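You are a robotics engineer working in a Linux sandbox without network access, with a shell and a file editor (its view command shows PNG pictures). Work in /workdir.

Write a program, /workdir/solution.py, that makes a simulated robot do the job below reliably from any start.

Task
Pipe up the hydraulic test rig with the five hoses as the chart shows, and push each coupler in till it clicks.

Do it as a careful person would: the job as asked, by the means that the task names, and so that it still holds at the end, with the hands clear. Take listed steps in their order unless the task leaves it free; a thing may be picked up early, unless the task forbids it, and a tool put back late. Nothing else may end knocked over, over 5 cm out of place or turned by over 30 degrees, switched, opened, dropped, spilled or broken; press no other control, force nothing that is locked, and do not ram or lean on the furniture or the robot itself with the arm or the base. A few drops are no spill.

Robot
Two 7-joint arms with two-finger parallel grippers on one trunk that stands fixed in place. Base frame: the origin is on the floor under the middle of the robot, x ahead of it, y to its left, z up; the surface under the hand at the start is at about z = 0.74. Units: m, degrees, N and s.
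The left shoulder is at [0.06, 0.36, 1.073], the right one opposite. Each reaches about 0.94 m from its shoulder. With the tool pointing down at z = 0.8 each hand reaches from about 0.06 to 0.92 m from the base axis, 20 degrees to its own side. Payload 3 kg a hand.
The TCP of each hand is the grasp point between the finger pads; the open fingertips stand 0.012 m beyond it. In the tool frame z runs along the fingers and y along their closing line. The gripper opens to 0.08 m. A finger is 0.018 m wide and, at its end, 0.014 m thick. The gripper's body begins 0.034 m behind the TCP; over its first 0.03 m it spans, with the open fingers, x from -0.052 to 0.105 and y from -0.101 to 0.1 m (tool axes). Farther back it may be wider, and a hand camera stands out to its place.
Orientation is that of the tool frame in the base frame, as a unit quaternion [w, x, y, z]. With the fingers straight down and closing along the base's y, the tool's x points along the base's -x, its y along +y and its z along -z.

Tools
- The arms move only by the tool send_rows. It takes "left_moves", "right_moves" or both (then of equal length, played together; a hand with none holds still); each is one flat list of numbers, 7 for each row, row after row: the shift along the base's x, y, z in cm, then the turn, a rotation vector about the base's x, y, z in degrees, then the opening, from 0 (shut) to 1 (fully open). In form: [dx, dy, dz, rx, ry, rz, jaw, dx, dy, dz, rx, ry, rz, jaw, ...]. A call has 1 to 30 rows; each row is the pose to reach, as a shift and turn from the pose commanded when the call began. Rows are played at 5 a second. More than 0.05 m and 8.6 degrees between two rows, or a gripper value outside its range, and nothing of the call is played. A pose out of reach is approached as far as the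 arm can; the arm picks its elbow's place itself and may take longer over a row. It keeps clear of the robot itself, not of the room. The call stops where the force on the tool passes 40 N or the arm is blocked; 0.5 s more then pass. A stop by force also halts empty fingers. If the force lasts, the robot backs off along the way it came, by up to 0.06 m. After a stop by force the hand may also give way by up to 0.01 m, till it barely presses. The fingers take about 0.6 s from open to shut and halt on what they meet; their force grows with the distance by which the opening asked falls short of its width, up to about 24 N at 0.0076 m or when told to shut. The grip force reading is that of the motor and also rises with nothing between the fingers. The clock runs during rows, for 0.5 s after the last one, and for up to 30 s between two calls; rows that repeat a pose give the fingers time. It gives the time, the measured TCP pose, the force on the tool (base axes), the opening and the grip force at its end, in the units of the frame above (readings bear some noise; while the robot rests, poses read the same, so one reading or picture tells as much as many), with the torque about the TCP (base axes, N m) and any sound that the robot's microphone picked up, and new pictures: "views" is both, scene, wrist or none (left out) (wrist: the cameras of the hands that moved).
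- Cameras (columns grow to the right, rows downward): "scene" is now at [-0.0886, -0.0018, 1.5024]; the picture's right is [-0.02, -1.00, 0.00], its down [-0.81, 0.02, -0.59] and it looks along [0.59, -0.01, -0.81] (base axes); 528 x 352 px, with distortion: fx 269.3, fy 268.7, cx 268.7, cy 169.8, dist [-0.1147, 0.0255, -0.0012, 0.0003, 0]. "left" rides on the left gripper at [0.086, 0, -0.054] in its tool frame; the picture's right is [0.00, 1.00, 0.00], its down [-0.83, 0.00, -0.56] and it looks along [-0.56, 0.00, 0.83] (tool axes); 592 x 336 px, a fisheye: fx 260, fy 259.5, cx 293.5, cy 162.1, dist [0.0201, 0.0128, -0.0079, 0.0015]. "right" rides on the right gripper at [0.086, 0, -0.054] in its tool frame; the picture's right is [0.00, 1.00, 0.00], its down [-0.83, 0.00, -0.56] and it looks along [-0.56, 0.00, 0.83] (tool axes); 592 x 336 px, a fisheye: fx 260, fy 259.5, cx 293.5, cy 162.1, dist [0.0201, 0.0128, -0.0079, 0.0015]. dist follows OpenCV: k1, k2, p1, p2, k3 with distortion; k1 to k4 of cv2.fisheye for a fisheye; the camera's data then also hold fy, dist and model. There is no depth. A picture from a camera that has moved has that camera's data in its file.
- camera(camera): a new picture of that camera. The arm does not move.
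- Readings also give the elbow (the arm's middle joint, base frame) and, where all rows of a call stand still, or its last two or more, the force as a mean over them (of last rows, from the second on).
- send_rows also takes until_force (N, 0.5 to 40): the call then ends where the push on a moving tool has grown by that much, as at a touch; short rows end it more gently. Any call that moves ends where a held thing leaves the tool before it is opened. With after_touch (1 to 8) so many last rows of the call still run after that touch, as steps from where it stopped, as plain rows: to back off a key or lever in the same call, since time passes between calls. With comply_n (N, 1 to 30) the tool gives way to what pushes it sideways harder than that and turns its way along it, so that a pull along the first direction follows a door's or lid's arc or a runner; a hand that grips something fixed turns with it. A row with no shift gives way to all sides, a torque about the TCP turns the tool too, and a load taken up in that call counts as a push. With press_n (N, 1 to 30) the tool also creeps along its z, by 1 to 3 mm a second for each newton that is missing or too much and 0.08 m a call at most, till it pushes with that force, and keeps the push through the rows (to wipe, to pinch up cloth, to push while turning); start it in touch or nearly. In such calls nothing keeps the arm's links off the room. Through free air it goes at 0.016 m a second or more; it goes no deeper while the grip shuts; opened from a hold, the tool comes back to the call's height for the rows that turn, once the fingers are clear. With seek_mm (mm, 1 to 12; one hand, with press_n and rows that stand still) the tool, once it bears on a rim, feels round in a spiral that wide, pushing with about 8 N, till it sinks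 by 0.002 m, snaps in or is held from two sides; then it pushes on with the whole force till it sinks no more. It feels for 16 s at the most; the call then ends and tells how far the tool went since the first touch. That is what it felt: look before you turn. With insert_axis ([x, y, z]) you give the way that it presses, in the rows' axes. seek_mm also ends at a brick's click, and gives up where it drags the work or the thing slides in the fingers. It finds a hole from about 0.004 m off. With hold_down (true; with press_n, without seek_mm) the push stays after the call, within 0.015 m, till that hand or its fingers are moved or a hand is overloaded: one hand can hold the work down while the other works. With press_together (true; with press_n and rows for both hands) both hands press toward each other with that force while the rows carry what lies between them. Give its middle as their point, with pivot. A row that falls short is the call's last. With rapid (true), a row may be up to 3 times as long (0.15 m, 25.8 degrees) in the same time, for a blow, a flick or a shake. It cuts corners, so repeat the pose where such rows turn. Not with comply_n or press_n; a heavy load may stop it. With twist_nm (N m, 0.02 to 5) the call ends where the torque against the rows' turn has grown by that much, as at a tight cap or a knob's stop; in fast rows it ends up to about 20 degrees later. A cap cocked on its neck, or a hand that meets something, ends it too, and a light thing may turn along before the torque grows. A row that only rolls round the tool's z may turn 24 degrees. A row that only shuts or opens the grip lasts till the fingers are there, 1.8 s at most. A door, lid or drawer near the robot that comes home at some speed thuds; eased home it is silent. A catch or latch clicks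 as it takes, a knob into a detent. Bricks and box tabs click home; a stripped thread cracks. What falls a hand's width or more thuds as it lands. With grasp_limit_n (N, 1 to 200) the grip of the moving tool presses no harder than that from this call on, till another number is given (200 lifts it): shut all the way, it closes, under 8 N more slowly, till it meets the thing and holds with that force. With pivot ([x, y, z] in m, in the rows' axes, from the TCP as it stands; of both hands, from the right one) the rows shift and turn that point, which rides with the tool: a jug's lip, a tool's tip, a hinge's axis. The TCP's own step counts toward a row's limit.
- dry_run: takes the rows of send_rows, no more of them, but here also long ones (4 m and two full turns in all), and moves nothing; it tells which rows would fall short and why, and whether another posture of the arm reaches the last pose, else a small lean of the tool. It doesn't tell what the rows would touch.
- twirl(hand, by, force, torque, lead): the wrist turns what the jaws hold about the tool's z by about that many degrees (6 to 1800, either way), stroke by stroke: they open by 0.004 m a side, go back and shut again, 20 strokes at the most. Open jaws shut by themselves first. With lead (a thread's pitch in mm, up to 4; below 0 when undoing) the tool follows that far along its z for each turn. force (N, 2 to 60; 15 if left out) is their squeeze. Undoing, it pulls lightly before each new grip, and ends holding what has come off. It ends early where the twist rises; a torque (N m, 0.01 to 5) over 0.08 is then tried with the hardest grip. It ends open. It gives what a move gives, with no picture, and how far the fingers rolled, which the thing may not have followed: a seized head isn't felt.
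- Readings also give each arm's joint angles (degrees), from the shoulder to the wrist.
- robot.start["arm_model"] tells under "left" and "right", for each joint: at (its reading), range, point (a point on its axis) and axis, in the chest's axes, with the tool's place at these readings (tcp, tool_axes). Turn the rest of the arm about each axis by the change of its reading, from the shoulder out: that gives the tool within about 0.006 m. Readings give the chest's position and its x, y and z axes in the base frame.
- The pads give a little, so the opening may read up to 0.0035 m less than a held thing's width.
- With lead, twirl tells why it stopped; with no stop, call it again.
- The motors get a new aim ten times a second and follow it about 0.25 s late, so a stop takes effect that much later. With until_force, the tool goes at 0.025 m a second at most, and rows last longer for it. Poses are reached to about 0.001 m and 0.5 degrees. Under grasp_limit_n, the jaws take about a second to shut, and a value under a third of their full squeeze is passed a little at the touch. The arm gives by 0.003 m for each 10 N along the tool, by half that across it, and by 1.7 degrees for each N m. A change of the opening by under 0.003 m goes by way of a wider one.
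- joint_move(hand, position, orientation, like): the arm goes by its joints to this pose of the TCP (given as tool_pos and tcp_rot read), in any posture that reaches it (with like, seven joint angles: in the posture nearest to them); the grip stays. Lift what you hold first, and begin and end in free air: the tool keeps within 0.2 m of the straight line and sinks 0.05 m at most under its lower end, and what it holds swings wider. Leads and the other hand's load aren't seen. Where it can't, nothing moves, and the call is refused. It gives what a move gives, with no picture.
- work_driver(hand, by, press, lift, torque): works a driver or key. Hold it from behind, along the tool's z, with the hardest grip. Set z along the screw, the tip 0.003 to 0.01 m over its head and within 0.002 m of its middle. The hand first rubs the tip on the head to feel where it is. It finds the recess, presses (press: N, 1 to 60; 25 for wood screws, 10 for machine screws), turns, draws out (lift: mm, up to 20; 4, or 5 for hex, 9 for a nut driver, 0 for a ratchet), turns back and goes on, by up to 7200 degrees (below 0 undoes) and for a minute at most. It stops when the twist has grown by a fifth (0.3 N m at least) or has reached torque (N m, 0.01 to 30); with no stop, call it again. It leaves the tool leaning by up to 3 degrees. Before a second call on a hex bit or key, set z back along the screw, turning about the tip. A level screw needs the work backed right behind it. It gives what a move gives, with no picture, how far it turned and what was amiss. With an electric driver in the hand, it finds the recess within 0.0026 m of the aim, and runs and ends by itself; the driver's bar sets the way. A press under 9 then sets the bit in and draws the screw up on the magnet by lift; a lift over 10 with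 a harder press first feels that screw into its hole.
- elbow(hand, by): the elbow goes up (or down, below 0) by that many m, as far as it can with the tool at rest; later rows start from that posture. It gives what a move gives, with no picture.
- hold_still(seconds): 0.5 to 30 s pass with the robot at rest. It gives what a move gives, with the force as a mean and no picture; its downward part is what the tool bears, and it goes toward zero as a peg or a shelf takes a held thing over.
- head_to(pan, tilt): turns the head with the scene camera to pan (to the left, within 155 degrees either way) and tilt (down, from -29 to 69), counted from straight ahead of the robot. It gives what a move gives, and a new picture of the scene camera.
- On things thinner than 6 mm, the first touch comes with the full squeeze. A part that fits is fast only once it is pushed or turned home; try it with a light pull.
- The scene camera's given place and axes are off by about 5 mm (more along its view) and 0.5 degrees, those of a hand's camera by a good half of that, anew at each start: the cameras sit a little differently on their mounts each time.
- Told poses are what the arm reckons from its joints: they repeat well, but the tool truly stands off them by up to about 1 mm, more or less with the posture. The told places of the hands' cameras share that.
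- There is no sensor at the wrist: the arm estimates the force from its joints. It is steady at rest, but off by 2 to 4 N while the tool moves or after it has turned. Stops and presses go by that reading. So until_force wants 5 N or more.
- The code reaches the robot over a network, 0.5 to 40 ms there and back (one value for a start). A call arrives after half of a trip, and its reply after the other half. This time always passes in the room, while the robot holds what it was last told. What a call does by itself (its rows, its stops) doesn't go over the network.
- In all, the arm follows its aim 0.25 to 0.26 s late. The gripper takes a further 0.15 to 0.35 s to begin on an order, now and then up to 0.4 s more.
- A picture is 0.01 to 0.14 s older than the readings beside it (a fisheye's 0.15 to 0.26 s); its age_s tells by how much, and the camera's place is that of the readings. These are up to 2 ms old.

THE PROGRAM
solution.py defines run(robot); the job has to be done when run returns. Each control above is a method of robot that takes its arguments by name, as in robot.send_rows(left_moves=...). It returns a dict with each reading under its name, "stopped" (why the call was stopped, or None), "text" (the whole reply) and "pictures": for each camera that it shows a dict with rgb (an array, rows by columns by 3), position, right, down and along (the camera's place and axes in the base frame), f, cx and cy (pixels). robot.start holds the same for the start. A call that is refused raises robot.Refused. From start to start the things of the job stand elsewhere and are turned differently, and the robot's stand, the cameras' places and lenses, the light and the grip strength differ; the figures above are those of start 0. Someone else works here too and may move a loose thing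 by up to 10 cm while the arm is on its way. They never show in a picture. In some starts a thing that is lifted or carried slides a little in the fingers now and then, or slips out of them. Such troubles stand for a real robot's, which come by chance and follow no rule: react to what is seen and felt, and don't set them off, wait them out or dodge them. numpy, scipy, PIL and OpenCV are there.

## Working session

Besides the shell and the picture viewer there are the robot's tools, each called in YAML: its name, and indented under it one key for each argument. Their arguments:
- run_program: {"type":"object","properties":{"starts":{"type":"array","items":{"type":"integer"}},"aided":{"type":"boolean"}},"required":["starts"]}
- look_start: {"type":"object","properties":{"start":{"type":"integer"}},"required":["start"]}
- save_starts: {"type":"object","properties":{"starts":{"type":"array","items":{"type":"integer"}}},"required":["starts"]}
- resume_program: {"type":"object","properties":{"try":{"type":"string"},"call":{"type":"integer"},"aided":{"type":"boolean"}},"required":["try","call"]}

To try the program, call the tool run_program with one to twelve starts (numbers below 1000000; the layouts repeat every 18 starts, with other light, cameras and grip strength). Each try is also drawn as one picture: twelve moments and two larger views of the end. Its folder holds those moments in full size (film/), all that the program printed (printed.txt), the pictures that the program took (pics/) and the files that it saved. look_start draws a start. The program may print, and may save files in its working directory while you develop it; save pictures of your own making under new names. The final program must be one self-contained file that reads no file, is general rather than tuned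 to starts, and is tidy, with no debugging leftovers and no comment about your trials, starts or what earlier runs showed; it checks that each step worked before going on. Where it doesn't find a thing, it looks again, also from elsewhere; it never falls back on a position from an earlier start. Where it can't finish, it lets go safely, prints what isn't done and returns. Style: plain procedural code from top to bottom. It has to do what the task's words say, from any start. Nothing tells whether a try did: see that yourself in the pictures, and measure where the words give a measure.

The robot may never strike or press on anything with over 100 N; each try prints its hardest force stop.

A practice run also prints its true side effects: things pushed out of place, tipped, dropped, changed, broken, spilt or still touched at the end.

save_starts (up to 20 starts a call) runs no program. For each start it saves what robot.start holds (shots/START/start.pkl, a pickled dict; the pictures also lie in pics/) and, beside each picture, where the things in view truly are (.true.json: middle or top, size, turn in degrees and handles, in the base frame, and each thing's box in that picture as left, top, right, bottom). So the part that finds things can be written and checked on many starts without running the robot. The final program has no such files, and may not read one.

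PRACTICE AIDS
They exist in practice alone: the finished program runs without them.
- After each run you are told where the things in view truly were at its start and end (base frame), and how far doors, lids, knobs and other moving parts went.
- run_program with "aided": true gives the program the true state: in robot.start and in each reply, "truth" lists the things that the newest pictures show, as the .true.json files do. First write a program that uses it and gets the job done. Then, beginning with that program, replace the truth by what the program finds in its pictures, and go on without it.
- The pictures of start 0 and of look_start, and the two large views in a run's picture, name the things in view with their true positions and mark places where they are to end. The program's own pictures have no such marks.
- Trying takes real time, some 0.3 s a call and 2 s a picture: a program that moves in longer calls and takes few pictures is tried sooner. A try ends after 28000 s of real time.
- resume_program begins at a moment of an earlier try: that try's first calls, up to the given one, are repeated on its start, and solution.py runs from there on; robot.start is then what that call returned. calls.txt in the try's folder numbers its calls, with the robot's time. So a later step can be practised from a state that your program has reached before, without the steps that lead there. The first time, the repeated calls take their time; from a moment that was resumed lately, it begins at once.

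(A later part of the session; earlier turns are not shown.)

```bash
cd /workdir && ls -la . src dev && cat build.sh && cat src/00_head.py src/10_geometry.py src/20_rig.py
```

```text
.:
total 112
drwxr-xr-x 10 agent agent  4096 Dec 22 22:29 .
drwxr-xr-x 22 root  root   4096 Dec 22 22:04 ..
drwxr-xr-x  2 agent agent  4096 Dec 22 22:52 __pycache__
-rwxr-xr-x  1 agent agent   107 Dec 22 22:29 build.sh
drwxr-xr-x  2 agent agent  4096 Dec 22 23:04 dev
drwxr-xr-x  2 agent agent  4096 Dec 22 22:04 pics
drwxr-xr-x 19 agent agent  4096 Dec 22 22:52 runs
drwxr-xr-x 22 agent agent  4096 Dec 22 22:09 shots
-rw-r--r--  1 agent agent 54199 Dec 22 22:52 solution.py
drwxr-xr-x  2 agent agent  4096 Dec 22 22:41 src
drwxr-xr-x  3 agent agent  4096 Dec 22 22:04 start0
drwxr-xr-x  2 agent agent  4096 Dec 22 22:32 tmp
-rw-r--r--  1 agent agent   530 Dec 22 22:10 tools_mont.py
-rw-r--r--  1 agent agent   511 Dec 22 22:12 v.py
-rw-r--r--  1 agent agent   463 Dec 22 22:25 vp.py

dev:
total 92
drwxr-xr-x  2 agent agent 4096 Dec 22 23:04 .
drwxr-xr-x 10 agent agent 4096 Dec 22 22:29 ..
-rw-r--r--  1 agent agent 3922 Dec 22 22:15 base.py
-rw-r--r--  1 agent agent 1766 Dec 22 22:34 dbg.py
-rw-r--r--  1 agent agent  983 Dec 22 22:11 e1.py
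-rw-r--r--  1 agent agent 1476 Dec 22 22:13 e2.py
-rw-r--r--  1 agent agent  899 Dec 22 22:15 e3.py
-rw-r--r--  1 agent agent 2411 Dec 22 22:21 e4.py
-rw-r--r--  1 agent agent 1900 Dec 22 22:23 e5.py
-rw-r--r--  1 agent agent 1310 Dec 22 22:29 e6.py
-rw-r--r--  1 agent agent 2840 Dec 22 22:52 e7.py
-rw-r--r--  1 agent agent 1493 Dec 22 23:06 evh.py
-rwxr-xr-x  1 agent agent  242 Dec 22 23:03 lg.sh
-rw-r--r--  1 agent agent 1895 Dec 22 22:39 lib.py
-rw-r--r--  1 agent agent 1213 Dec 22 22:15 m1.py
-rw-r--r--  1 agent agent 2582 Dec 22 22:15 m2.py
-rw-r--r--  1 agent agent 1232 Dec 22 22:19 m3.py
-rw-r--r--  1 agent agent  863 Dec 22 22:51 seq.py
-rw-r--r--  1 agent agent  558 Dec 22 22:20 t1.py
-rw-r--r--  1 agent agent 1065 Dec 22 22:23 t2.py
-rw-r--r--  1 agent agent 1552 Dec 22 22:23 t3.py
-rw-r--r--  1 agent agent 1017 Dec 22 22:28 t4.py
-rw-r--r--  1 agent agent 3303 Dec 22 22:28 t5.py

src:
total 84
drwxr-xr-x  2 agent agent  4096 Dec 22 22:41 .
drwxr-xr-x 10 agent agent  4096 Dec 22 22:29 ..
-rw-r--r--  1 agent agent  3714 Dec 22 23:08 00_head.py
-rw-r--r--  1 agent agent  4325 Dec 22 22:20 10_geometry.py
-rw-r--r--  1 agent agent  7664 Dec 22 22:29 20_rig.py
-rw-r--r--  1 agent agent  9025 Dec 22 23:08 30_hoses.py
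-rw-r--r--  1 agent agent  5911 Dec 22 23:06 35_coupler.py
-rw-r--r--  1 agent agent 10199 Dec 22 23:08 40_arms.py
-rw-r--r--  1 agent agent 11385 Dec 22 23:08 50_plans.py
-rw-r--r--  1 agent agent 12117 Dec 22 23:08 60_steps.py
#!/bin/bash
cd /workdir; cat src/*.py $1 dev/dbg.py > solution.py; python3 -m py_compile solution.py; date
"""Pipes up the hydraulic test rig: reads the chart, then plugs in both couplers of each hose."""

import itertools

import cv2
import numpy as np
from scipy import ndimage
from scipy.optimize import least_squares
from scipy.spatial import cKDTree
from scipy.spatial.transform import Rotation as Rot

X, Y, Z = np.eye(3)
TABLE_Z = 0.74
HANDS = ("left", "right")
COLOURS = ("blue", "red", "yellow", "green", "black")

# The rig in its own frame: the origin lies on the table under the valve's middle port, x runs
# into the port face and y to the left. A part is x from, to, y from, to, z from, to, and a colour.
RIG_PARTS = [
    ((-0.003, 0.118, -0.370, 0.290, 0.000, 0.006), (45, 47, 52)),      # base plate
    ((0.000, 0.072, 0.205, 0.275, 0.000, 0.098), (170, 172, 178)),     # tank
    ((0.024, 0.046, 0.229, 0.251, 0.098, 0.107), (50, 52, 58)),        # its cap
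    ((0.000, 0.050, 0.147, 0.193, 0.000, 0.078), (170, 130, 35)),      # pump
    ((0.050, 0.108, 0.153, 0.187, 0.000, 0.068), (130, 30, 30)),       # its motor
    ((0.000, 0.060, -0.095, 0.095, 0.000, 0.078), (165, 166, 172)),    # valve
    ((0.022, 0.038, -0.026, -0.011, 0.078, 0.090), (170, 135, 50)),    # its two levers
    ((0.022, 0.038, -0.082, -0.066, 0.078, 0.090), (170, 135, 50)),
    ((0.000, 0.060, -0.169, -0.133, 0.000, 0.078), (80, 86, 98)),      # boom ram's two feet
    ((0.000, 0.060, -0.239, -0.203, 0.000, 0.078), (80, 86, 98)),
    ((0.015, 0.040, -0.246, -0.126, 0.078, 0.102), (205, 160, 40)),    # its barrel
    ((0.018, 0.038, -0.300, -0.246, 0.082, 0.099), (110, 115, 125)),   # its rod
    ((0.000, 0.060, -0.346, -0.306, 0.000, 0.078), (80, 86, 98)),      # tipper's foot
    ((0.012, 0.040, -0.340, -0.312, 0.078, 0.130), (50, 50, 55)),      # its barrel
    ((0.016, 0.036, -0.336, -0.316, 0.130, 0.158), (150, 150, 155)),   # its rod
]
RIG_BOXES = np.array([part[0] for part in RIG_PARTS])
PORT_NAMES = ("TANK", "PUMP", "T", "P", "A", "B", "C", "UP", "DOWN", "TIP")
PORTS = np.array([[0.0, y, 0.049] for y in
                  (0.239, 0.169, 0.074, 0.037, 0.0, -0.037, -0.074, -0.151, -0.221, -0.326)])

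# The bench that the rig is bolted to, and the room kept free for the chart, in the rig's frame.
BENCH_FRONT, BENCH_LEFT, BENCH_RIGHT = -0.265, 0.550, -0.630
MAP_X, MAP_Y = np.arange(-0.28, 0.12, 0.001), np.arange(BENCH_RIGHT, BENCH_LEFT, 0.001)
CHART_BOX = np.array([[0.12, 0.45, -0.45, 0.55, 0.0, 0.27]])

# The hand in the tool frame: body, front box, camera, its bracket and the wrist.
HAND_BOXES = np.array([(-0.019, 0.019, -0.102, 0.102, -0.105, -0.035), (-0.052, -0.019, -0.017, 0.017, -0.082, -0.043),
                       (0.077, 0.106, -0.013, 0.013, -0.080, -0.049), (0.019, 0.090, -0.005, 0.005, -0.100, -0.068),
                       (-0.045, 0.045, -0.085, 0.085, -0.160, -0.105)])
FINGERTIP = 0.012
CAMERA_P = np.array([0.0863, 0.0, -0.0537])
CAMERA_R = np.array([[0.0, -0.82741, -0.5616], [1.0, 0.0, 0.0], [0.0, -0.5616, 0.82741]])

# The grip: the tool's tilt, the TCP behind the sleeve's middle and over the bench, and the opening.
TILT, GRIP_BACK, GRIP_Z, GAPE = 10.0, 0.005, 0.0140, 0.025
OVER = 0.115

# The hoses: their colours as shares of the bench's, and their lengths from sleeve to sleeve.
SHARES = np.array([(0.33, 0.52, 0.95), (1.12, 0.33, 0.31), (1.27, 1.06, 0.23), (0.34, 0.77, 0.42)])
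LENGTHS = dict(blue=0.31, red=0.29, yellow=0.30, green=0.32, black=0.37)

# A coupler along its axis, from the middle of its six-sided sleeve, and that axis over the bench.
TIP_END, SLEEVE_END, FERRULE_END = 0.020, 0.010, -0.0195
TIP_RADIUS, SLEEVE_RADIUS, FERRULE_RADIUS = 0.0025, 0.0075, 0.0038
AXIS_Z = 0.0065

world = {}


class Failed(Exception):
    """A step did not work."""


# ---------------------------------------------------------------- geometry and cameras

def unit(v):
    v = np.asarray(v, float)
    return v / (np.linalg.norm(v, axis=-1, keepdims=True) + 1e-12)


def norm(v):
    return np.linalg.norm(v, axis=-1)


def wrap(deg):
    return (deg + 180.0) % 360.0 - 180.0


def turn(axis, deg):
    return Rot.from_rotvec(unit(axis) * np.radians(deg)).as_matrix()


def heading(yaw):
    return np.array([np.cos(np.radians(yaw)), np.sin(np.radians(yaw)), 0.0])


def yaw_of(v):
    return float(np.degrees(np.arctan2(v[1], v[0])))


def at_height(p, z):
    return np.array([p[0], p[1], z])


def tool_axes(yaw, tilt=0.0, roll=0.0):
    """Fingers down, the hand camera looking along yaw; tilt swings the fingertips ahead."""
    return turn(Z, yaw) @ turn(X, roll) @ turn(Y, -tilt) @ np.diag([-1.0, 1.0, -1.0])


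def as_view(pic):
    u, _, vt = np.linalg.svd(np.array([pic["right"], pic["down"], pic["along"]], float).T)
    return dict(rgb=np.asarray(pic["rgb"], np.float32), p=np.array(pic["position"], float), R=u @ vt,
                f=np.array([pic["f"], pic.get("fy", pic["f"])]), c=np.array([pic["cx"], pic["cy"]]),
                k=np.array(pic.get("dist", np.zeros(5)), float), fisheye=pic.get("model") == "fisheye")


def remounted(view, mount):
    """The view with its camera shifted and turned by mount, in the camera's own axes."""
    return dict(view, p=view["p"] + view["R"] @ mount[:3], R=view["R"] @ Rot.from_rotvec(mount[3:6]).as_matrix())


def project(view, points):
    q = (np.asarray(points, float) - view["p"]) @ view["R"]
    k = view["k"]
    if view["fisheye"]:
        r = np.hypot(q[..., 0], q[..., 1]) + 1e-12
        t = np.minimum(np.arctan2(r, q[..., 2]), 1.6)
        u = t * t
        s = t * (1 + u * (k[0] + u * (k[1] + u * (k[2] + u * k[3])))) / r
        x, y = q[..., 0] * s, q[..., 1] * s
    else:
        depth = np.maximum(q[..., 2], 1e-3)
        a, b = q[..., 0] / depth, q[..., 1] / depth
        r = a * a + b * b
        g = 1 + r * (k[0] + r * (k[1] + r * k[4]))
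        x = a * g + 2 * k[2] * a * b + k[3] * (r + 2 * a * a)
        y = b * g + k[2] * (r + 2 * b * b) + 2 * k[3] * a * b
    return np.stack([x, y], -1) * view["f"] + view["c"]


def rays(view, pixels):
    pixels = np.asarray(pixels, float)
    lens = np.array([[view["f"][0], 0, view["c"][0]], [0, view["f"][1], view["c"][1]], [0, 0, 1]])
    undo = cv2.fisheye.undistortPoints if view["fisheye"] else cv2.undistortPoints
    flat = undo(pixels.reshape(-1, 1, 2), lens, view["k"]).reshape(-1, 2)
    return (unit(np.c_[flat, np.ones(len(flat))]) @ view["R"].T).reshape(pixels.shape[:-1] + (3,))


def in_picture(view, pixels, margin=2):
    rows, cols = view["rgb"].shape[:2]
    inside = ((pixels[..., 0] > margin) & (pixels[..., 0] < cols - 1 - margin)
              & (pixels[..., 1] > margin) & (pixels[..., 1] < rows - 1 - margin))
    if view["fisheye"]:
        inside = inside & (norm(pixels - view["c"]) < 0.49 * cols - margin)
    return inside


def sample(image, pixels, how=cv2.INTER_LINEAR):
    """The image's values at a two-dimensional array of pixel positions."""
    pixels = np.clip(pixels, -1e4, 1e4).astype(np.float32)
    return cv2.remap(image, pixels[..., 0], pixels[..., 1], how, borderMode=cv2.BORDER_REPLICATE)


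def rays_hit_boxes(start, end, boxes, grow=0.0):
    """Whether the segments from start to end pass through any of the axis-parallel boxes."""
    way = end - start
    way = np.where(np.abs(way) < 1e-9, 1e-9, way)
    hit = np.zeros(way.shape[:-1], bool)
    for box in boxes:
        a, b = (box[0::2] - grow - start) / way, (box[1::2] + grow - start) / way
        enter, leave = np.minimum(a, b).max(-1), np.maximum(a, b).min(-1)
        hit |= (enter < leave) & (leave > 0) & (enter < 1)
    return hit


def gap_to_boxes(points, boxes):
    """Distance of each point to the nearest axis-parallel box, below zero inside one."""
    out = np.maximum(boxes[:, 0::2] - points[..., None, :], points[..., None, :] - boxes[:, 1::2])
    return (norm(np.maximum(out, 0)) + np.minimum(out.max(-1), 0)).min(-1)


def from_rig(points):
    return world["rig_p"] + np.asarray(points, float) @ turn(Z, world["rig_yaw"]).T


def to_rig(points):
    return (np.asarray(points, float) - world["rig_p"]) @ turn(Z, world["rig_yaw"])


# ---------------------------------------------------------------- finding the rig and the table

def colour_features(rgb):
    r, g, b = rgb[..., 0], rgb[..., 1], rgb[..., 2]
    return np.stack([(r + g + b) / 3, (r + g) / 2 - b, r - g], -1)


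def find_rig(view, near=None):
    """Slides the rig's model over the table; gives its best place, yaw and correlation."""
    points, colours = [], []
    for (x0, x1, y0, y1, z0, z1), colour in RIG_PARTS + [((-0.03, 0.13, -0.41, 0.33, -0.001, 0.0), (185,) * 3)]:
        xs, ys, zs = [lo + (hi - lo) * (np.arange(n) + 0.5) / n for lo, hi in ((x0, x1), (y0, y1), (z0, z1))
                      for n in [max(1, round((hi - lo) / 0.012))]]
        faces = [(x, y, z1 + 1e-4) for x in xs for y in ys] + [(x0 - 1e-4, y, z) for y in ys for z in zs]
        points += faces
        colours += [colour] * len(faces)
    points, colours = np.array(points), colour_features(np.array(colours, float))

    def best_of(poses, eye, stride, blur):
        seen = np.flatnonzero(~rays_hit_boxes(points, eye, RIG_BOXES))[::stride]
        model = colours[seen] - colours[seen].mean(0)
        image = colour_features(cv2.GaussianBlur(view["rgb"], (0, 0), blur))
        scores = []
        for part in np.array_split(poses, len(poses) // 1500 + 1):
            spin = Rot.from_euler("z", part[:, 2], degrees=True).as_matrix()
            placed = points[seen] @ spin.transpose(0, 2, 1) + np.c_[part[:, :2], np.full(len(part), TABLE_Z)][:, None]
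            got = sample(image, project(view, placed))
            got -= got.mean(1, keepdims=True)
            scores.append((got * model).sum((1, 2)) / np.sqrt((got ** 2 + 20).sum((1, 2)) * (model ** 2).sum()))
        scores = np.concatenate(scores)
        return poses[scores.argmax()], scores.max()

    pose = near
    if near is None:
        grid = itertools.product(np.arange(0.36, 0.9, 0.02), np.arange(-0.35, 0.45, 0.02), np.arange(-30, 31, 5.0))
        pose, _ = best_of(np.array(list(grid)), np.array([-0.65, 0.0, 0.76]), 5, 2.0)
    for size in (1.0, 0.3, 0.1):
        steps = np.array(list(itertools.product(range(-3, 4), repeat=3))) * [0.006, 0.006, 1.5]
        eye = (view["p"] - at_height(pose, TABLE_Z)) @ turn(Z, pose[2])
        pose, score = best_of(pose + size * steps, eye, 1, 0.7)
    return at_height(pose, TABLE_Z), float(pose[2]), float(score)


def soft_disc(radius, edge, blur):
    return 0.5 - 0.5 * np.tanh((radius - edge) / blur)


def find_ring(view, guess, reach):
    """Where the middle of the brass ring near guess meets the port face, or None."""
    ahead, side = heading(world["rig_yaw"]), heading(world["rig_yaw"] + 90)
    sight = guess - view["p"]
    if unit(sight) @ ahead < 0.55 or not in_picture(view, project(view, guess), 20):
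        return None
    blur = 0.9 * norm(sight) / view["f"][0]
    steps = 0.0004 * np.arange(-int(reach / 0.0004) - 17, int(reach / 0.0004) + 18)
    patch = sample(view["rgb"], project(view, guess + steps[None, :, None] * side + steps[:, None, None] * Z))
    warmth = (patch[..., 0] - patch[..., 2]) / (patch[..., 0] + patch[..., 2] + 20)
    radius = 0.0004 * np.hypot(*np.mgrid[-17:18, -17:18])
    match = cv2.matchTemplate(warmth, np.float32(1 - soft_disc(radius, 0.0042, blur)), cv2.TM_CCOEFF_NORMED,
                              mask=np.float32(radius < 0.0068))
    match = np.nan_to_num(match, posinf=0)
    row, col = np.unravel_index(match.argmax(), match.shape)
    if match.max() < 0.75:
        return None
    middle = guess + steps[col + 17] * side + steps[row + 17] * Z

    half = int(0.014 / blur) + 1
    pixels = np.mgrid[-half:half + 1, -half:half + 1].reshape(2, -1).T + project(view, middle).astype(int)
    pixels = pixels[in_picture(view, pixels, 0)]
    lines = rays(view, pixels)
    offsets = view["p"] - middle + lines * ((middle - view["p"]) @ ahead / (lines @ ahead))[:, None]
    keep = norm(offsets) < 0.010
    flat, colours = 1000 * offsets[keep] @ np.c_[side, Z], view["rgb"][pixels[keep, 1], pixels[keep, 0]]

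    def misfit(q):
        r = norm(flat - q[:2])
        discs = np.stack([np.ones_like(r)] + [soft_disc(r, edge * q[2], 1000 * blur * q[3])
                                              for edge in (3.2, 4.3, 7.4)], 1)
        return (colours - discs @ np.linalg.lstsq(discs, colours, rcond=None)[0]).ravel()

    fit = least_squares(misfit, [0.01, 0.01, 1, 1], loss="soft_l1", f_scale=6,
                        bounds=([-2, -2, 0.85, 0.4], [2, 2, 1.15, 2.5]), max_nfev=15)
    if norm(fit.x[:2]) > 1.2 or np.median(np.abs(fit.fun)) > 9:
        return None
    return middle + (fit.x[0] * side + fit.x[1] * Z) / 1000


def fit_ports(views):
    """Sets the rig's place from the rings in these views; gives how many of them agree."""
    seen = []
    for view in views:
        for port in PORTS:
            ring = find_ring(view, from_rig(port), 0.010)
            if ring is not None:
                seen.append((view, port, project(view, ring)))
    if len(seen) < 4:
        return 0
    before = np.r_[world["rig_p"], world["rig_yaw"]]

    def misfit(q):
        return np.concatenate([project(view, q[:3] + turn(Z, q[3]) @ port) - pixel for view, port, pixel in seen])

    fit = least_squares(misfit, before, loss="cauchy", x_scale=[0.001, 0.001, 0.001, 0.2])
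    agree = int((norm(fit.fun.reshape(-1, 2)) < 2.5).sum())
    if agree >= 4:
        world.update(rig_p=fit.x[:3], rig_yaw=float(fit.x[3]))
    dbg('ports', fit.x.round(4), [(round(s[1][1], 3), *e.round(1).tolist()) for s, e in zip(seen, fit.fun.reshape(-1, 2))])
    return agree


def find_mount(view, width):
    """How a hand camera really sits, from the outlines of the two finger pads; None if unclear."""
    view = dict(view, p=CAMERA_P, R=CAMERA_R)
    outline = [((0.0088, 0.0015, 0.0104), (0.0088, 0.0070, 0.0104), Z),
               ((0.0088, 0.0096, -0.0015), (0.0088, 0.0096, 0.0084), Y),
               ((0.0068, 0.0087, -0.0045), (-0.0068, 0.0087, -0.0045), Y),
               ((-0.0088, 0.0010, -0.0045), (-0.0088, 0.0060, -0.0045), -Z)]
    points = np.array([(np.linspace(a, b, 8) + Y * width / 2) * [1, s, 1] for s in (1, -1) for a, b, _ in outline])
    outward = np.array([[out * [1, s, 1]] for s in (1, -1) for _, _, out in outline])
    pixels = project(view, points)
    normals = unit(np.gradient(pixels, axis=1))[..., ::-1] * [-1, 1]
    normals *= np.sign(((project(view, points + 0.001 * outward) - pixels) * normals).sum(-1, keepdims=True))
    points, normals = points.reshape(-1, 3), normals.reshape(-1, 2)
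    grey = cv2.GaussianBlur(view["rgb"].mean(-1), (0, 0), 0.8)
    across = np.arange(-0.009, 0.0091, 0.0006)
    shifts = np.array(list(itertools.product(across, across, np.arange(-0.015, 0.0151, 0.0015))))
    pixels = project(view, points - (shifts @ CAMERA_R.T)[:, None])
    best = np.clip(sample(grey, pixels + 2.5 * normals) - sample(grey, pixels - 2.5 * normals), -20, 60).mean(1).argmax()
    lines = pixels[best][:, None] + np.arange(-3, 3.01, 0.1)[:, None] * normals[:, None]
    rise = sample(grey, lines + normals[:, None], cv2.INTER_CUBIC) - sample(grey, lines - normals[:, None], cv2.INTER_CUBIC)
    edges, clear = lines[np.arange(len(lines)), rise.argmax(1)], rise.max(1) > 12

    def misfit(mount):
        off = ((project(remounted(view, mount), points) - edges) * normals).sum(1)[clear]
        return np.r_[off / 0.5, mount / [0.002, 0.002, 0.004, 0.004, 0.004, 0.004]]

    fit = least_squares(misfit, np.r_[shifts[best], 0, 0, 0], loss="soft_l1", x_scale=0.001)
    dbg('mount', (fit.x * 1e3).round(2), (np.abs(fit.fun[:-6]) < 1.2).sum())
    return fit.x if (np.abs(fit.fun[:-6]) < 1.2).sum() >= 44 else None
```

```bash
cd /workdir && cat src/30_hoses.py src/35_coupler.py
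```

```text
# ---------------------------------------------------------------- reading the chart, finding the hoses

def hidden_by_hand(view, points):
    """Whether the view's own fingers or palm stand between its camera and the points."""
    half = view["width"] / 2
    boxes = [(-0.012, 0.012, *sorted((s * (half - 0.003), s * (half + wide))), -0.04, far)
             for s in (1, -1) for wide, far in ((0.019, 0.015), (0.040, -0.012))]
    boxes.append((-0.022, 0.022, -0.105, 0.105, -0.06, -0.032))
    eye, points = [(p - view["tool_p"]) @ view["tool_R"] for p in (view["p"], points)]
    return rays_hit_boxes(eye, points, np.array(boxes))


def against_ground(picture, seen):
    """Each pixel's colour as a share of that of the plain ground around it."""
    ground = np.median(picture[seen], 0) if seen.any() else np.ones(3, np.float32)
    for _ in range(2):
        ground = np.float32(cv2.medianBlur(np.uint8(np.where(seen[..., None], picture, ground)), 51))
        plain = (seen & (np.abs(picture - ground).max(-1) < 0.2 * ground.max(-1)))[..., None]
        weight = np.float32(plain) + 1e-3
        ground = cv2.blur(np.where(plain, picture, ground) * weight, (41, 41)) / cv2.blur(weight, (41, 41))[..., None]
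    return np.where(seen[..., None], (picture + 1) / (ground + 1), 1)


def colour_cover(share):
    """How much of each pixel each of the five hose colours covers; brass counts as yellow."""
    tint, pure = [(s - s.mean(-1, keepdims=True)) / np.maximum(s.max(-1, keepdims=True), 0.5) for s in (share, SHARES)]
    toward = tint @ unit(pure).T
    cover = np.clip(np.where(toward == toward.max(-1, keepdims=True), 1.25 * toward / norm(pure) - 0.1, 0), 0, 1)
    black = np.clip((0.68 - share.max(-1)) / 0.33, 0, 1) * np.clip(1.3 - 3 * cover.max(-1), 0, 1)
    return np.float32(np.concatenate([cover, black[..., None]], -1))


def read_chart(view):
    """The two ports of each colour, from the order of the ten lines that leave the chart's terminals."""
    side, down = np.arange(0.5, -0.5, -0.001), np.arange(-0.2, 0.2, 0.001)
    board = np.array([0.28, 0.0, 0.13]) + side[None, :, None] * Y + down[:, None, None] * (turn(Y, 36) @ -Z)
    pixels = project(view, from_rig(board))
    cover = colour_cover(against_ground(sample(view["rgb"], pixels), in_picture(view, pixels)))
    cover = ndimage.minimum_filter1d(cover, 9, axis=0)
    labels = np.where(cover.max(-1) > 0.4, cover.argmax(-1), -1)
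    votes, columns = {}, np.arange(len(side))
    for row, slope in itertools.product(range(0, len(down), 2), np.arange(-0.2, 0.21, 0.02)):
        line = labels[np.clip(row + slope * (columns - len(side) / 2), 0, len(down) - 1).astype(int), columns]
        cuts = np.flatnonzero(np.diff(line)) + 1
        strokes = [int(line[a]) for a, b in zip(cuts, cuts[1:]) if line[a] >= 0 and 3 <= b - a <= 14]
        for first in range(len(strokes) - 9):
            order = tuple(strokes[first:first + 10])
            if all(order.count(k) == 2 for k in range(5)) and len(set(order[2:7])) == 5:
                votes[order] = votes.get(order, 0) + 1
    dbg('chart', votes)
    order = max(votes, key=votes.get, default=None)
    if order is None or votes[order] < max(5, 0.7 * sum(votes.values())):
        return None
    return {colour: [port for port in range(10) if order[port] == k] for k, colour in enumerate(COLOURS)}


def bench_map(view, xs=MAP_X, ys=MAP_Y):
    """The hose colours on the bench from above, on a millimetre grid of the rig's frame."""
    grid = np.stack(np.meshgrid(xs, ys, [AXIS_Z], indexing="ij"), -1)[:, :, 0]
    coarse = grid[1::3, 1::3]
    seen = (in_picture(view, project(view, from_rig(coarse)), 4) & ~hidden_by_hand(view, from_rig(coarse))
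            & ~rays_hit_boxes(to_rig(view["p"]), coarse, RIG_BOXES, 0.004) & (coarse[..., 0] > BENCH_FRONT)
            & (coarse[..., 1] < BENCH_LEFT) & (coarse[..., 1] > BENCH_RIGHT + 0.012))
    seen = cv2.resize(np.uint8(seen), grid.shape[1::-1], interpolation=cv2.INTER_NEAREST) > 0
    picture = sample(view["rgb"], project(view, from_rig(grid)), cv2.INTER_CUBIC).clip(0, 255)
    return dict(cover=colour_cover(against_ground(picture, seen)), corner=np.array([xs[0], ys[0]]),
                range=np.where(seen, norm(grid - to_rig(view["p"])), np.inf))


def on_map(bench, points, layer="cover"):
    """A map's values at points of the rig's frame."""
    cells = np.rint((np.asarray(points)[..., :2] - bench["corner"]) * 1000).astype(int)
    cells = np.clip(cells, 0, np.array(bench[layer].shape[:2]) - 1)
    return bench[layer][cells[..., 0], cells[..., 1]]


def patch(along, across):
    """A grid of level points, from millimetres."""
    return np.array(list(itertools.product(along, across, [0]))) / 1000


def find_ends(bench):
    """The couplers that lie on a map: colour, the sleeve's middle and the way the tip points."""
    disc = np.float32(np.hypot(*np.mgrid[-7:8, -7:8]) < 6.6)
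    yaws = np.arange(-180, 180, 3.0)
    spins = Rot.from_euler("z", yaws, degrees=True).as_matrix().transpose(0, 2, 1)
    ends = []
    for k, colour in enumerate(COLOURS):
        thick = cv2.filter2D(bench["cover"][..., k], -1, disc / disc.sum())
        blobs, count = ndimage.label(thick > 0.72)
        for blob in range(1, count + 1):
            cells = np.argwhere(blobs == blob)
            p = at_height(bench["corner"] + np.average(cells, 0, thick[blobs == blob] - 0.7) / 1000, AXIS_Z)

            def cover(layer, along, across):
                return on_map(bench, p + patch(along, across) @ spins)[..., layer].reshape(len(yaws), len(along), -1)

            score = (cover(k, range(-9, 10, 2), range(-6, 7, 2)).mean((1, 2))
                     - cover(k, range(-16, 17, 2), (-13, -11, 11, 13)).mean((1, 2))
                     + 0.6 * cover(2, range(-19, -12), range(-2, 3)).mean((1, 2))
                     + 0.4 * cover(2, range(13, 20), range(-2, 3)).mean((1, 2))
                     + cover(k, range(-38, -23, 2), range(-3, 4)).max(2).mean(1)
                     - cover(k, range(26, 39, 2), range(-3, 4)).max(2).mean(1))
            if 12 < len(cells) < 520 and score.max() > 1.3:
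                ends.append(dict(colour=colour, p=p, yaw=float(yaws[score.argmax()]), score=float(score.max())))
    return ends


def follow_hose(bench, end):
    """Points along the hose behind a coupler, 5 mm apart, as far as it can be followed."""
    k = COLOURS.index(end["colour"])
    yaw, trail, lost = end["yaw"] + 180, [end["p"] - 0.02 * heading(end["yaw"])], 0
    bends = np.arange(-32, 33, 4.0)
    while len(trail) < (LENGTHS[end["colour"]] - 0.04) / 0.005 and lost < 9:
        ways = np.array([heading(yaw + bend) for bend in bends])
        cover = on_map(bench, trail[-1] + ways[:, None] * np.arange(0.003, 0.021, 0.002)[:, None])
        best = ((cover[..., k] + 0.3 * cover.max(-1)).mean(1) - (bends / 90) ** 2).argmax()
        yaw += bends[best]
        trail.append(trail[-1] + 0.005 * ways[best])
        lost = 0 if cover[best, :2, k].max() > 0.25 else lost + 1
    return np.array(trail[:len(trail) - lost])


def ports_of(colour, plugged):
    return [port for port in world["chart"][colour] if (port in world["plugged"]) == plugged]


def loose_ends(bench, colour):
    """A hose's unplugged ends; if no coupler shows, the place where the hose goes out of sight."""
    count, held = len(ports_of(colour, False)), ports_of(colour, True)
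    ends = sorted([end for end in bench["ends"] if end["colour"] == colour], key=lambda end: -end["score"])[:count]
    pieces, _ = ndimage.label(bench["cover"][..., COLOURS.index(colour)] > 0.5, np.ones((3, 3)))
    points = bench["corner"] + np.argwhere((pieces > 0) & (np.bincount(pieces.ravel())[pieces] > 150)) / 1000
    if ends or count == 0 or len(points) == 0:
        return ends
    last = points[norm(points - (PORTS[held[0], :2] if held else [-0.05, 0.0])).argmax()]
    yaw = yaw_of(last - points[norm(points - last) < 0.03].mean(0))
    return [dict(colour=colour, p=at_height(last, AXIS_Z) + 0.017 * heading(yaw), yaw=yaw, score=0.0)]


def map_hoses(views):
    """One map from several views, each place from the nearest, with the couplers and their hoses."""
    maps = [bench_map(view) for view in views]
    nearest = np.argmin([part["range"] for part in maps], 0)
    bench = dict(cover=np.choose(nearest[..., None], [part["cover"] for part in maps]), corner=maps[0]["corner"], ends=[])
    found = [(on_map(part, end["p"], "range") - 0.15 * end["score"], end) for part in maps for end in find_ends(part)]
    for _, end in sorted(found, key=lambda pair: pair[0]):
        twins = [other for other in bench["ends"] if other["colour"] == end["colour"] and norm(other["p"] - end["p"]) < 0.025]
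        confirmed = on_map(bench, end["p"] + patch(range(-4, 5), range(-4, 5)))[:, COLOURS.index(end["colour"])].mean() > 0.6
        if confirmed and not twins:
            bench["ends"].append(end)
    bench["ends"] = [dict(end, trail=follow_hose(bench, end)) for colour in COLOURS for end in loose_ends(bench, colour)]
    return bench


def coupler_outline(eye):
    """What an eye behind a coupler sees of it, in its own frame.

    That is: edges of four points, whether each turns brighter (1) or darker (-1) toward the tip,
    and points on the sleeve, on the brass and just beyond the sleeve.
    """
    def ring(along, radius, degrees):
        angle = np.radians(degrees)
        return np.stack([along + 0 * angle, radius * np.cos(angle), radius * np.sin(angle)], -1)

    def solid(points):
        x, out = points[..., 0], norm(points[..., 1:])
        flats = (points @ ring(0, 1, np.arange(30, 360, 60)).T).max(-1)
        return (((np.abs(x) < SLEEVE_END) & (flats < AXIS_Z - 1e-4)) | ((x > -0.03) & (x < 0.019) & (out < 0.0023))
                | ((x > FERRULE_END) & (x < 0) & (out < FERRULE_RADIUS - 1e-4)))

    def seen(points, start=0.001):
        return ~solid(points[..., None, :] + unit(eye - points)[..., None, :] * np.arange(start, 0.04, 0.001)[:, None]).any(-1)

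    def arcs(along, radius, middles):
        return [ring(along, radius, facing + middle + np.linspace(-23, 23, 4)) for middle in middles]

    def lines(starts, stops):
        return list(np.linspace(starts, stops, 6, axis=1)[:, 1:-1])

    facing = np.degrees(np.arctan2(eye[2], eye[1]))
    flanks, crown = facing + np.array([-90, 90]), facing + np.array([-40, 0, 40])
    front, rear = [ring(x, SLEEVE_RADIUS, np.arange(0, 420, 60)) for x in (SLEEVE_END, -SLEEVE_END)]
    groups = [(lines(front[:6], front[1:]) + lines(front[:6], rear[:6]) + arcs(0.019, TIP_RADIUS, (-30, 30)), 0),
              (lines(ring(FERRULE_END, FERRULE_RADIUS, flanks), ring(-SLEEVE_END, FERRULE_RADIUS, flanks)), 0),
              (lines(ring(0.015, TIP_RADIUS, flanks), ring(0.019, TIP_RADIUS, flanks)), 0),
              (arcs(FERRULE_END, FERRULE_RADIUS, (-120, -60, 0, 60, 120)), 0),
              (arcs(-SLEEVE_END, FERRULE_RADIUS, (-60, 0, 60)), -1), (lines(rear[:6], rear[1:]), 1)]
    edges = np.array([edge for group, _ in groups for edge in group])
    signs = np.array([sign for group, sign in groups for _ in group]) * (unit(edges.mean(1)[:, 1:]) @ unit(eye[1:]) > 0.7)
    sleeve = np.concatenate([ring(x, AXIS_Z, np.arange(30, 360, 60)) for x in np.linspace(-0.008, 0.008, 5)]
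                            + [ring(-SLEEVE_END, 0.0055, np.arange(0, 360, 30))])
    brass = np.concatenate([ring(FERRULE_END, 0.0031, facing + np.arange(-90, 91, 30)), ring(0.017, TIP_RADIUS, crown)]
                           + [ring(x, FERRULE_RADIUS, crown) for x in (-0.017, -0.013)])
    beyond = np.concatenate([ring(SLEEVE_END + 0.001, out, facing + np.arange(-30, 31, 10)) for out in (0.009, 0.011)])
    shown = seen(edges).all(1)
    return edges[shown], signs[shown], sleeve[seen(sleeve)], brass[seen(brass)], beyond[seen(beyond, -0.03)]


def fit_coupler(view, colour, p, R, spread, roll=0.0):
    """Fits a coupler's outline near the pose p, R; gives its pose and how well it matches.

    spread bounds the search: shifts along the coupler's axes in mm, and turns about them in degrees.
    """
    rgb = view["rgb"]
    share = cv2.GaussianBlur(rgb, (0, 0), 0.7) / (np.median(rgb[20:140, 150:-150], (0, 1)) + 1)
    tones = np.minimum(1.7 * colour_cover(share)[..., [COLOURS.index(colour), 2]], 1)
    if colour == "yellow":
        orange = np.clip(((share[..., 0] - share[..., 1]) / np.maximum(share[..., 0] - share[..., 2], 0.05) - 0.24) / 0.08, 0, 1)
        tones *= np.stack([1 - orange, orange], -1)
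    tones = cv2.GaussianBlur(tones, (0, 0), 0.8)
    random = np.random.default_rng(0)
    tries, best = random.uniform(-1, 1, (12000, 6)), (p, R @ turn(X, roll))
    for blur in (2.0, 1.7, 1.4, 1.2, 1.0, 0.9, 0.9, 0.9, 0.9):
        edges, signs, *patches = coupler_outline((view["p"] - best[0]) @ best[1])
        drawn = project(view, best[0] + edges @ best[1].T)
        strokes = np.gradient(drawn, axis=1)
        normals, weights = unit(strokes)[..., ::-1] * [-1, 1], np.sqrt(norm(strokes).sum(1))
        signs = signs * np.sign(normals.mean(1) @ (project(view, best[0] + 0.01 * best[1][:, 0]) - project(view, best[0])))
        places = p + (tries * spread)[:, :3] / 1000 @ R.T
        axes = R @ Rot.from_euler("xyz", (tries * spread)[:, 3:] + roll * X, degrees=True).as_matrix()
        rim, sleeve, brass, beyond = [project(view, places[:, None] + points.reshape(-1, 3) @ axes.transpose(0, 2, 1))
                                      for points in (edges, *patches)]
        smooth = np.log(cv2.GaussianBlur(rgb, (0, 0), blur) + 25)
        slope = sum(sample(cv2.Sobel(smooth, -1, 1 - k, k, scale=blur / 8), rim) * np.float32(normals[..., k]).reshape(-1, 1)
                    for k in (0, 1)).reshape(len(tries), -1, 4, 3).mean(2)
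        sharp = (np.log1p(norm(slope) / 0.02) * np.where(slope[..., :2].sum(-1) * signs < 0, -1, 1)) @ weights / weights.sum()
        paint = sample(tones, sleeve)[..., 0].mean(1) - 0.5 * sample(tones, beyond)[..., 0].mean(1)
        metal = sample(tones, brass)[..., 1].mean(1)
        ranks = np.argsort(0.06 * (tries ** 2).sum(1) - sharp - 0.4 * blur * (paint + metal))[:40]
        best, good = (places[ranks[0]], axes[ranks[0]]), tries[ranks]
        scatter = random.multivariate_normal(np.zeros(6), 0.5 * np.cov(good.T) + 1e-6 * np.eye(6), 1500)
        tries = np.r_[good, np.clip(good[random.integers(0, 20, 1500)] + scatter, -1.2, 1.2)]
    dbg('fit', colour, (good[0] * spread).round(1), 'sharp %.2f tone %.2f %.2f' % (sharp[ranks[0]], paint[ranks[0]], metal[ranks[0]]))
    return (*best, float((sharp * (paint + metal) / 2)[ranks[0]]))


def fit_held(view, colour, ahead):
    """The pose of a coupler that is held that far ahead of the TCP; a narrow grip bears on its flats."""
    R = view["tool_R"] @ tool_axes(0, TILT).T
    p = view["tool_p"] + R @ [ahead, 0.0, AXIS_Z - GRIP_Z - 0.001]
    return fit_coupler(view, colour, p, R, [0.3, 1.5, 6, 8, 10, 0.5], 30.0 * (view["width"] < 0.0127))
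```

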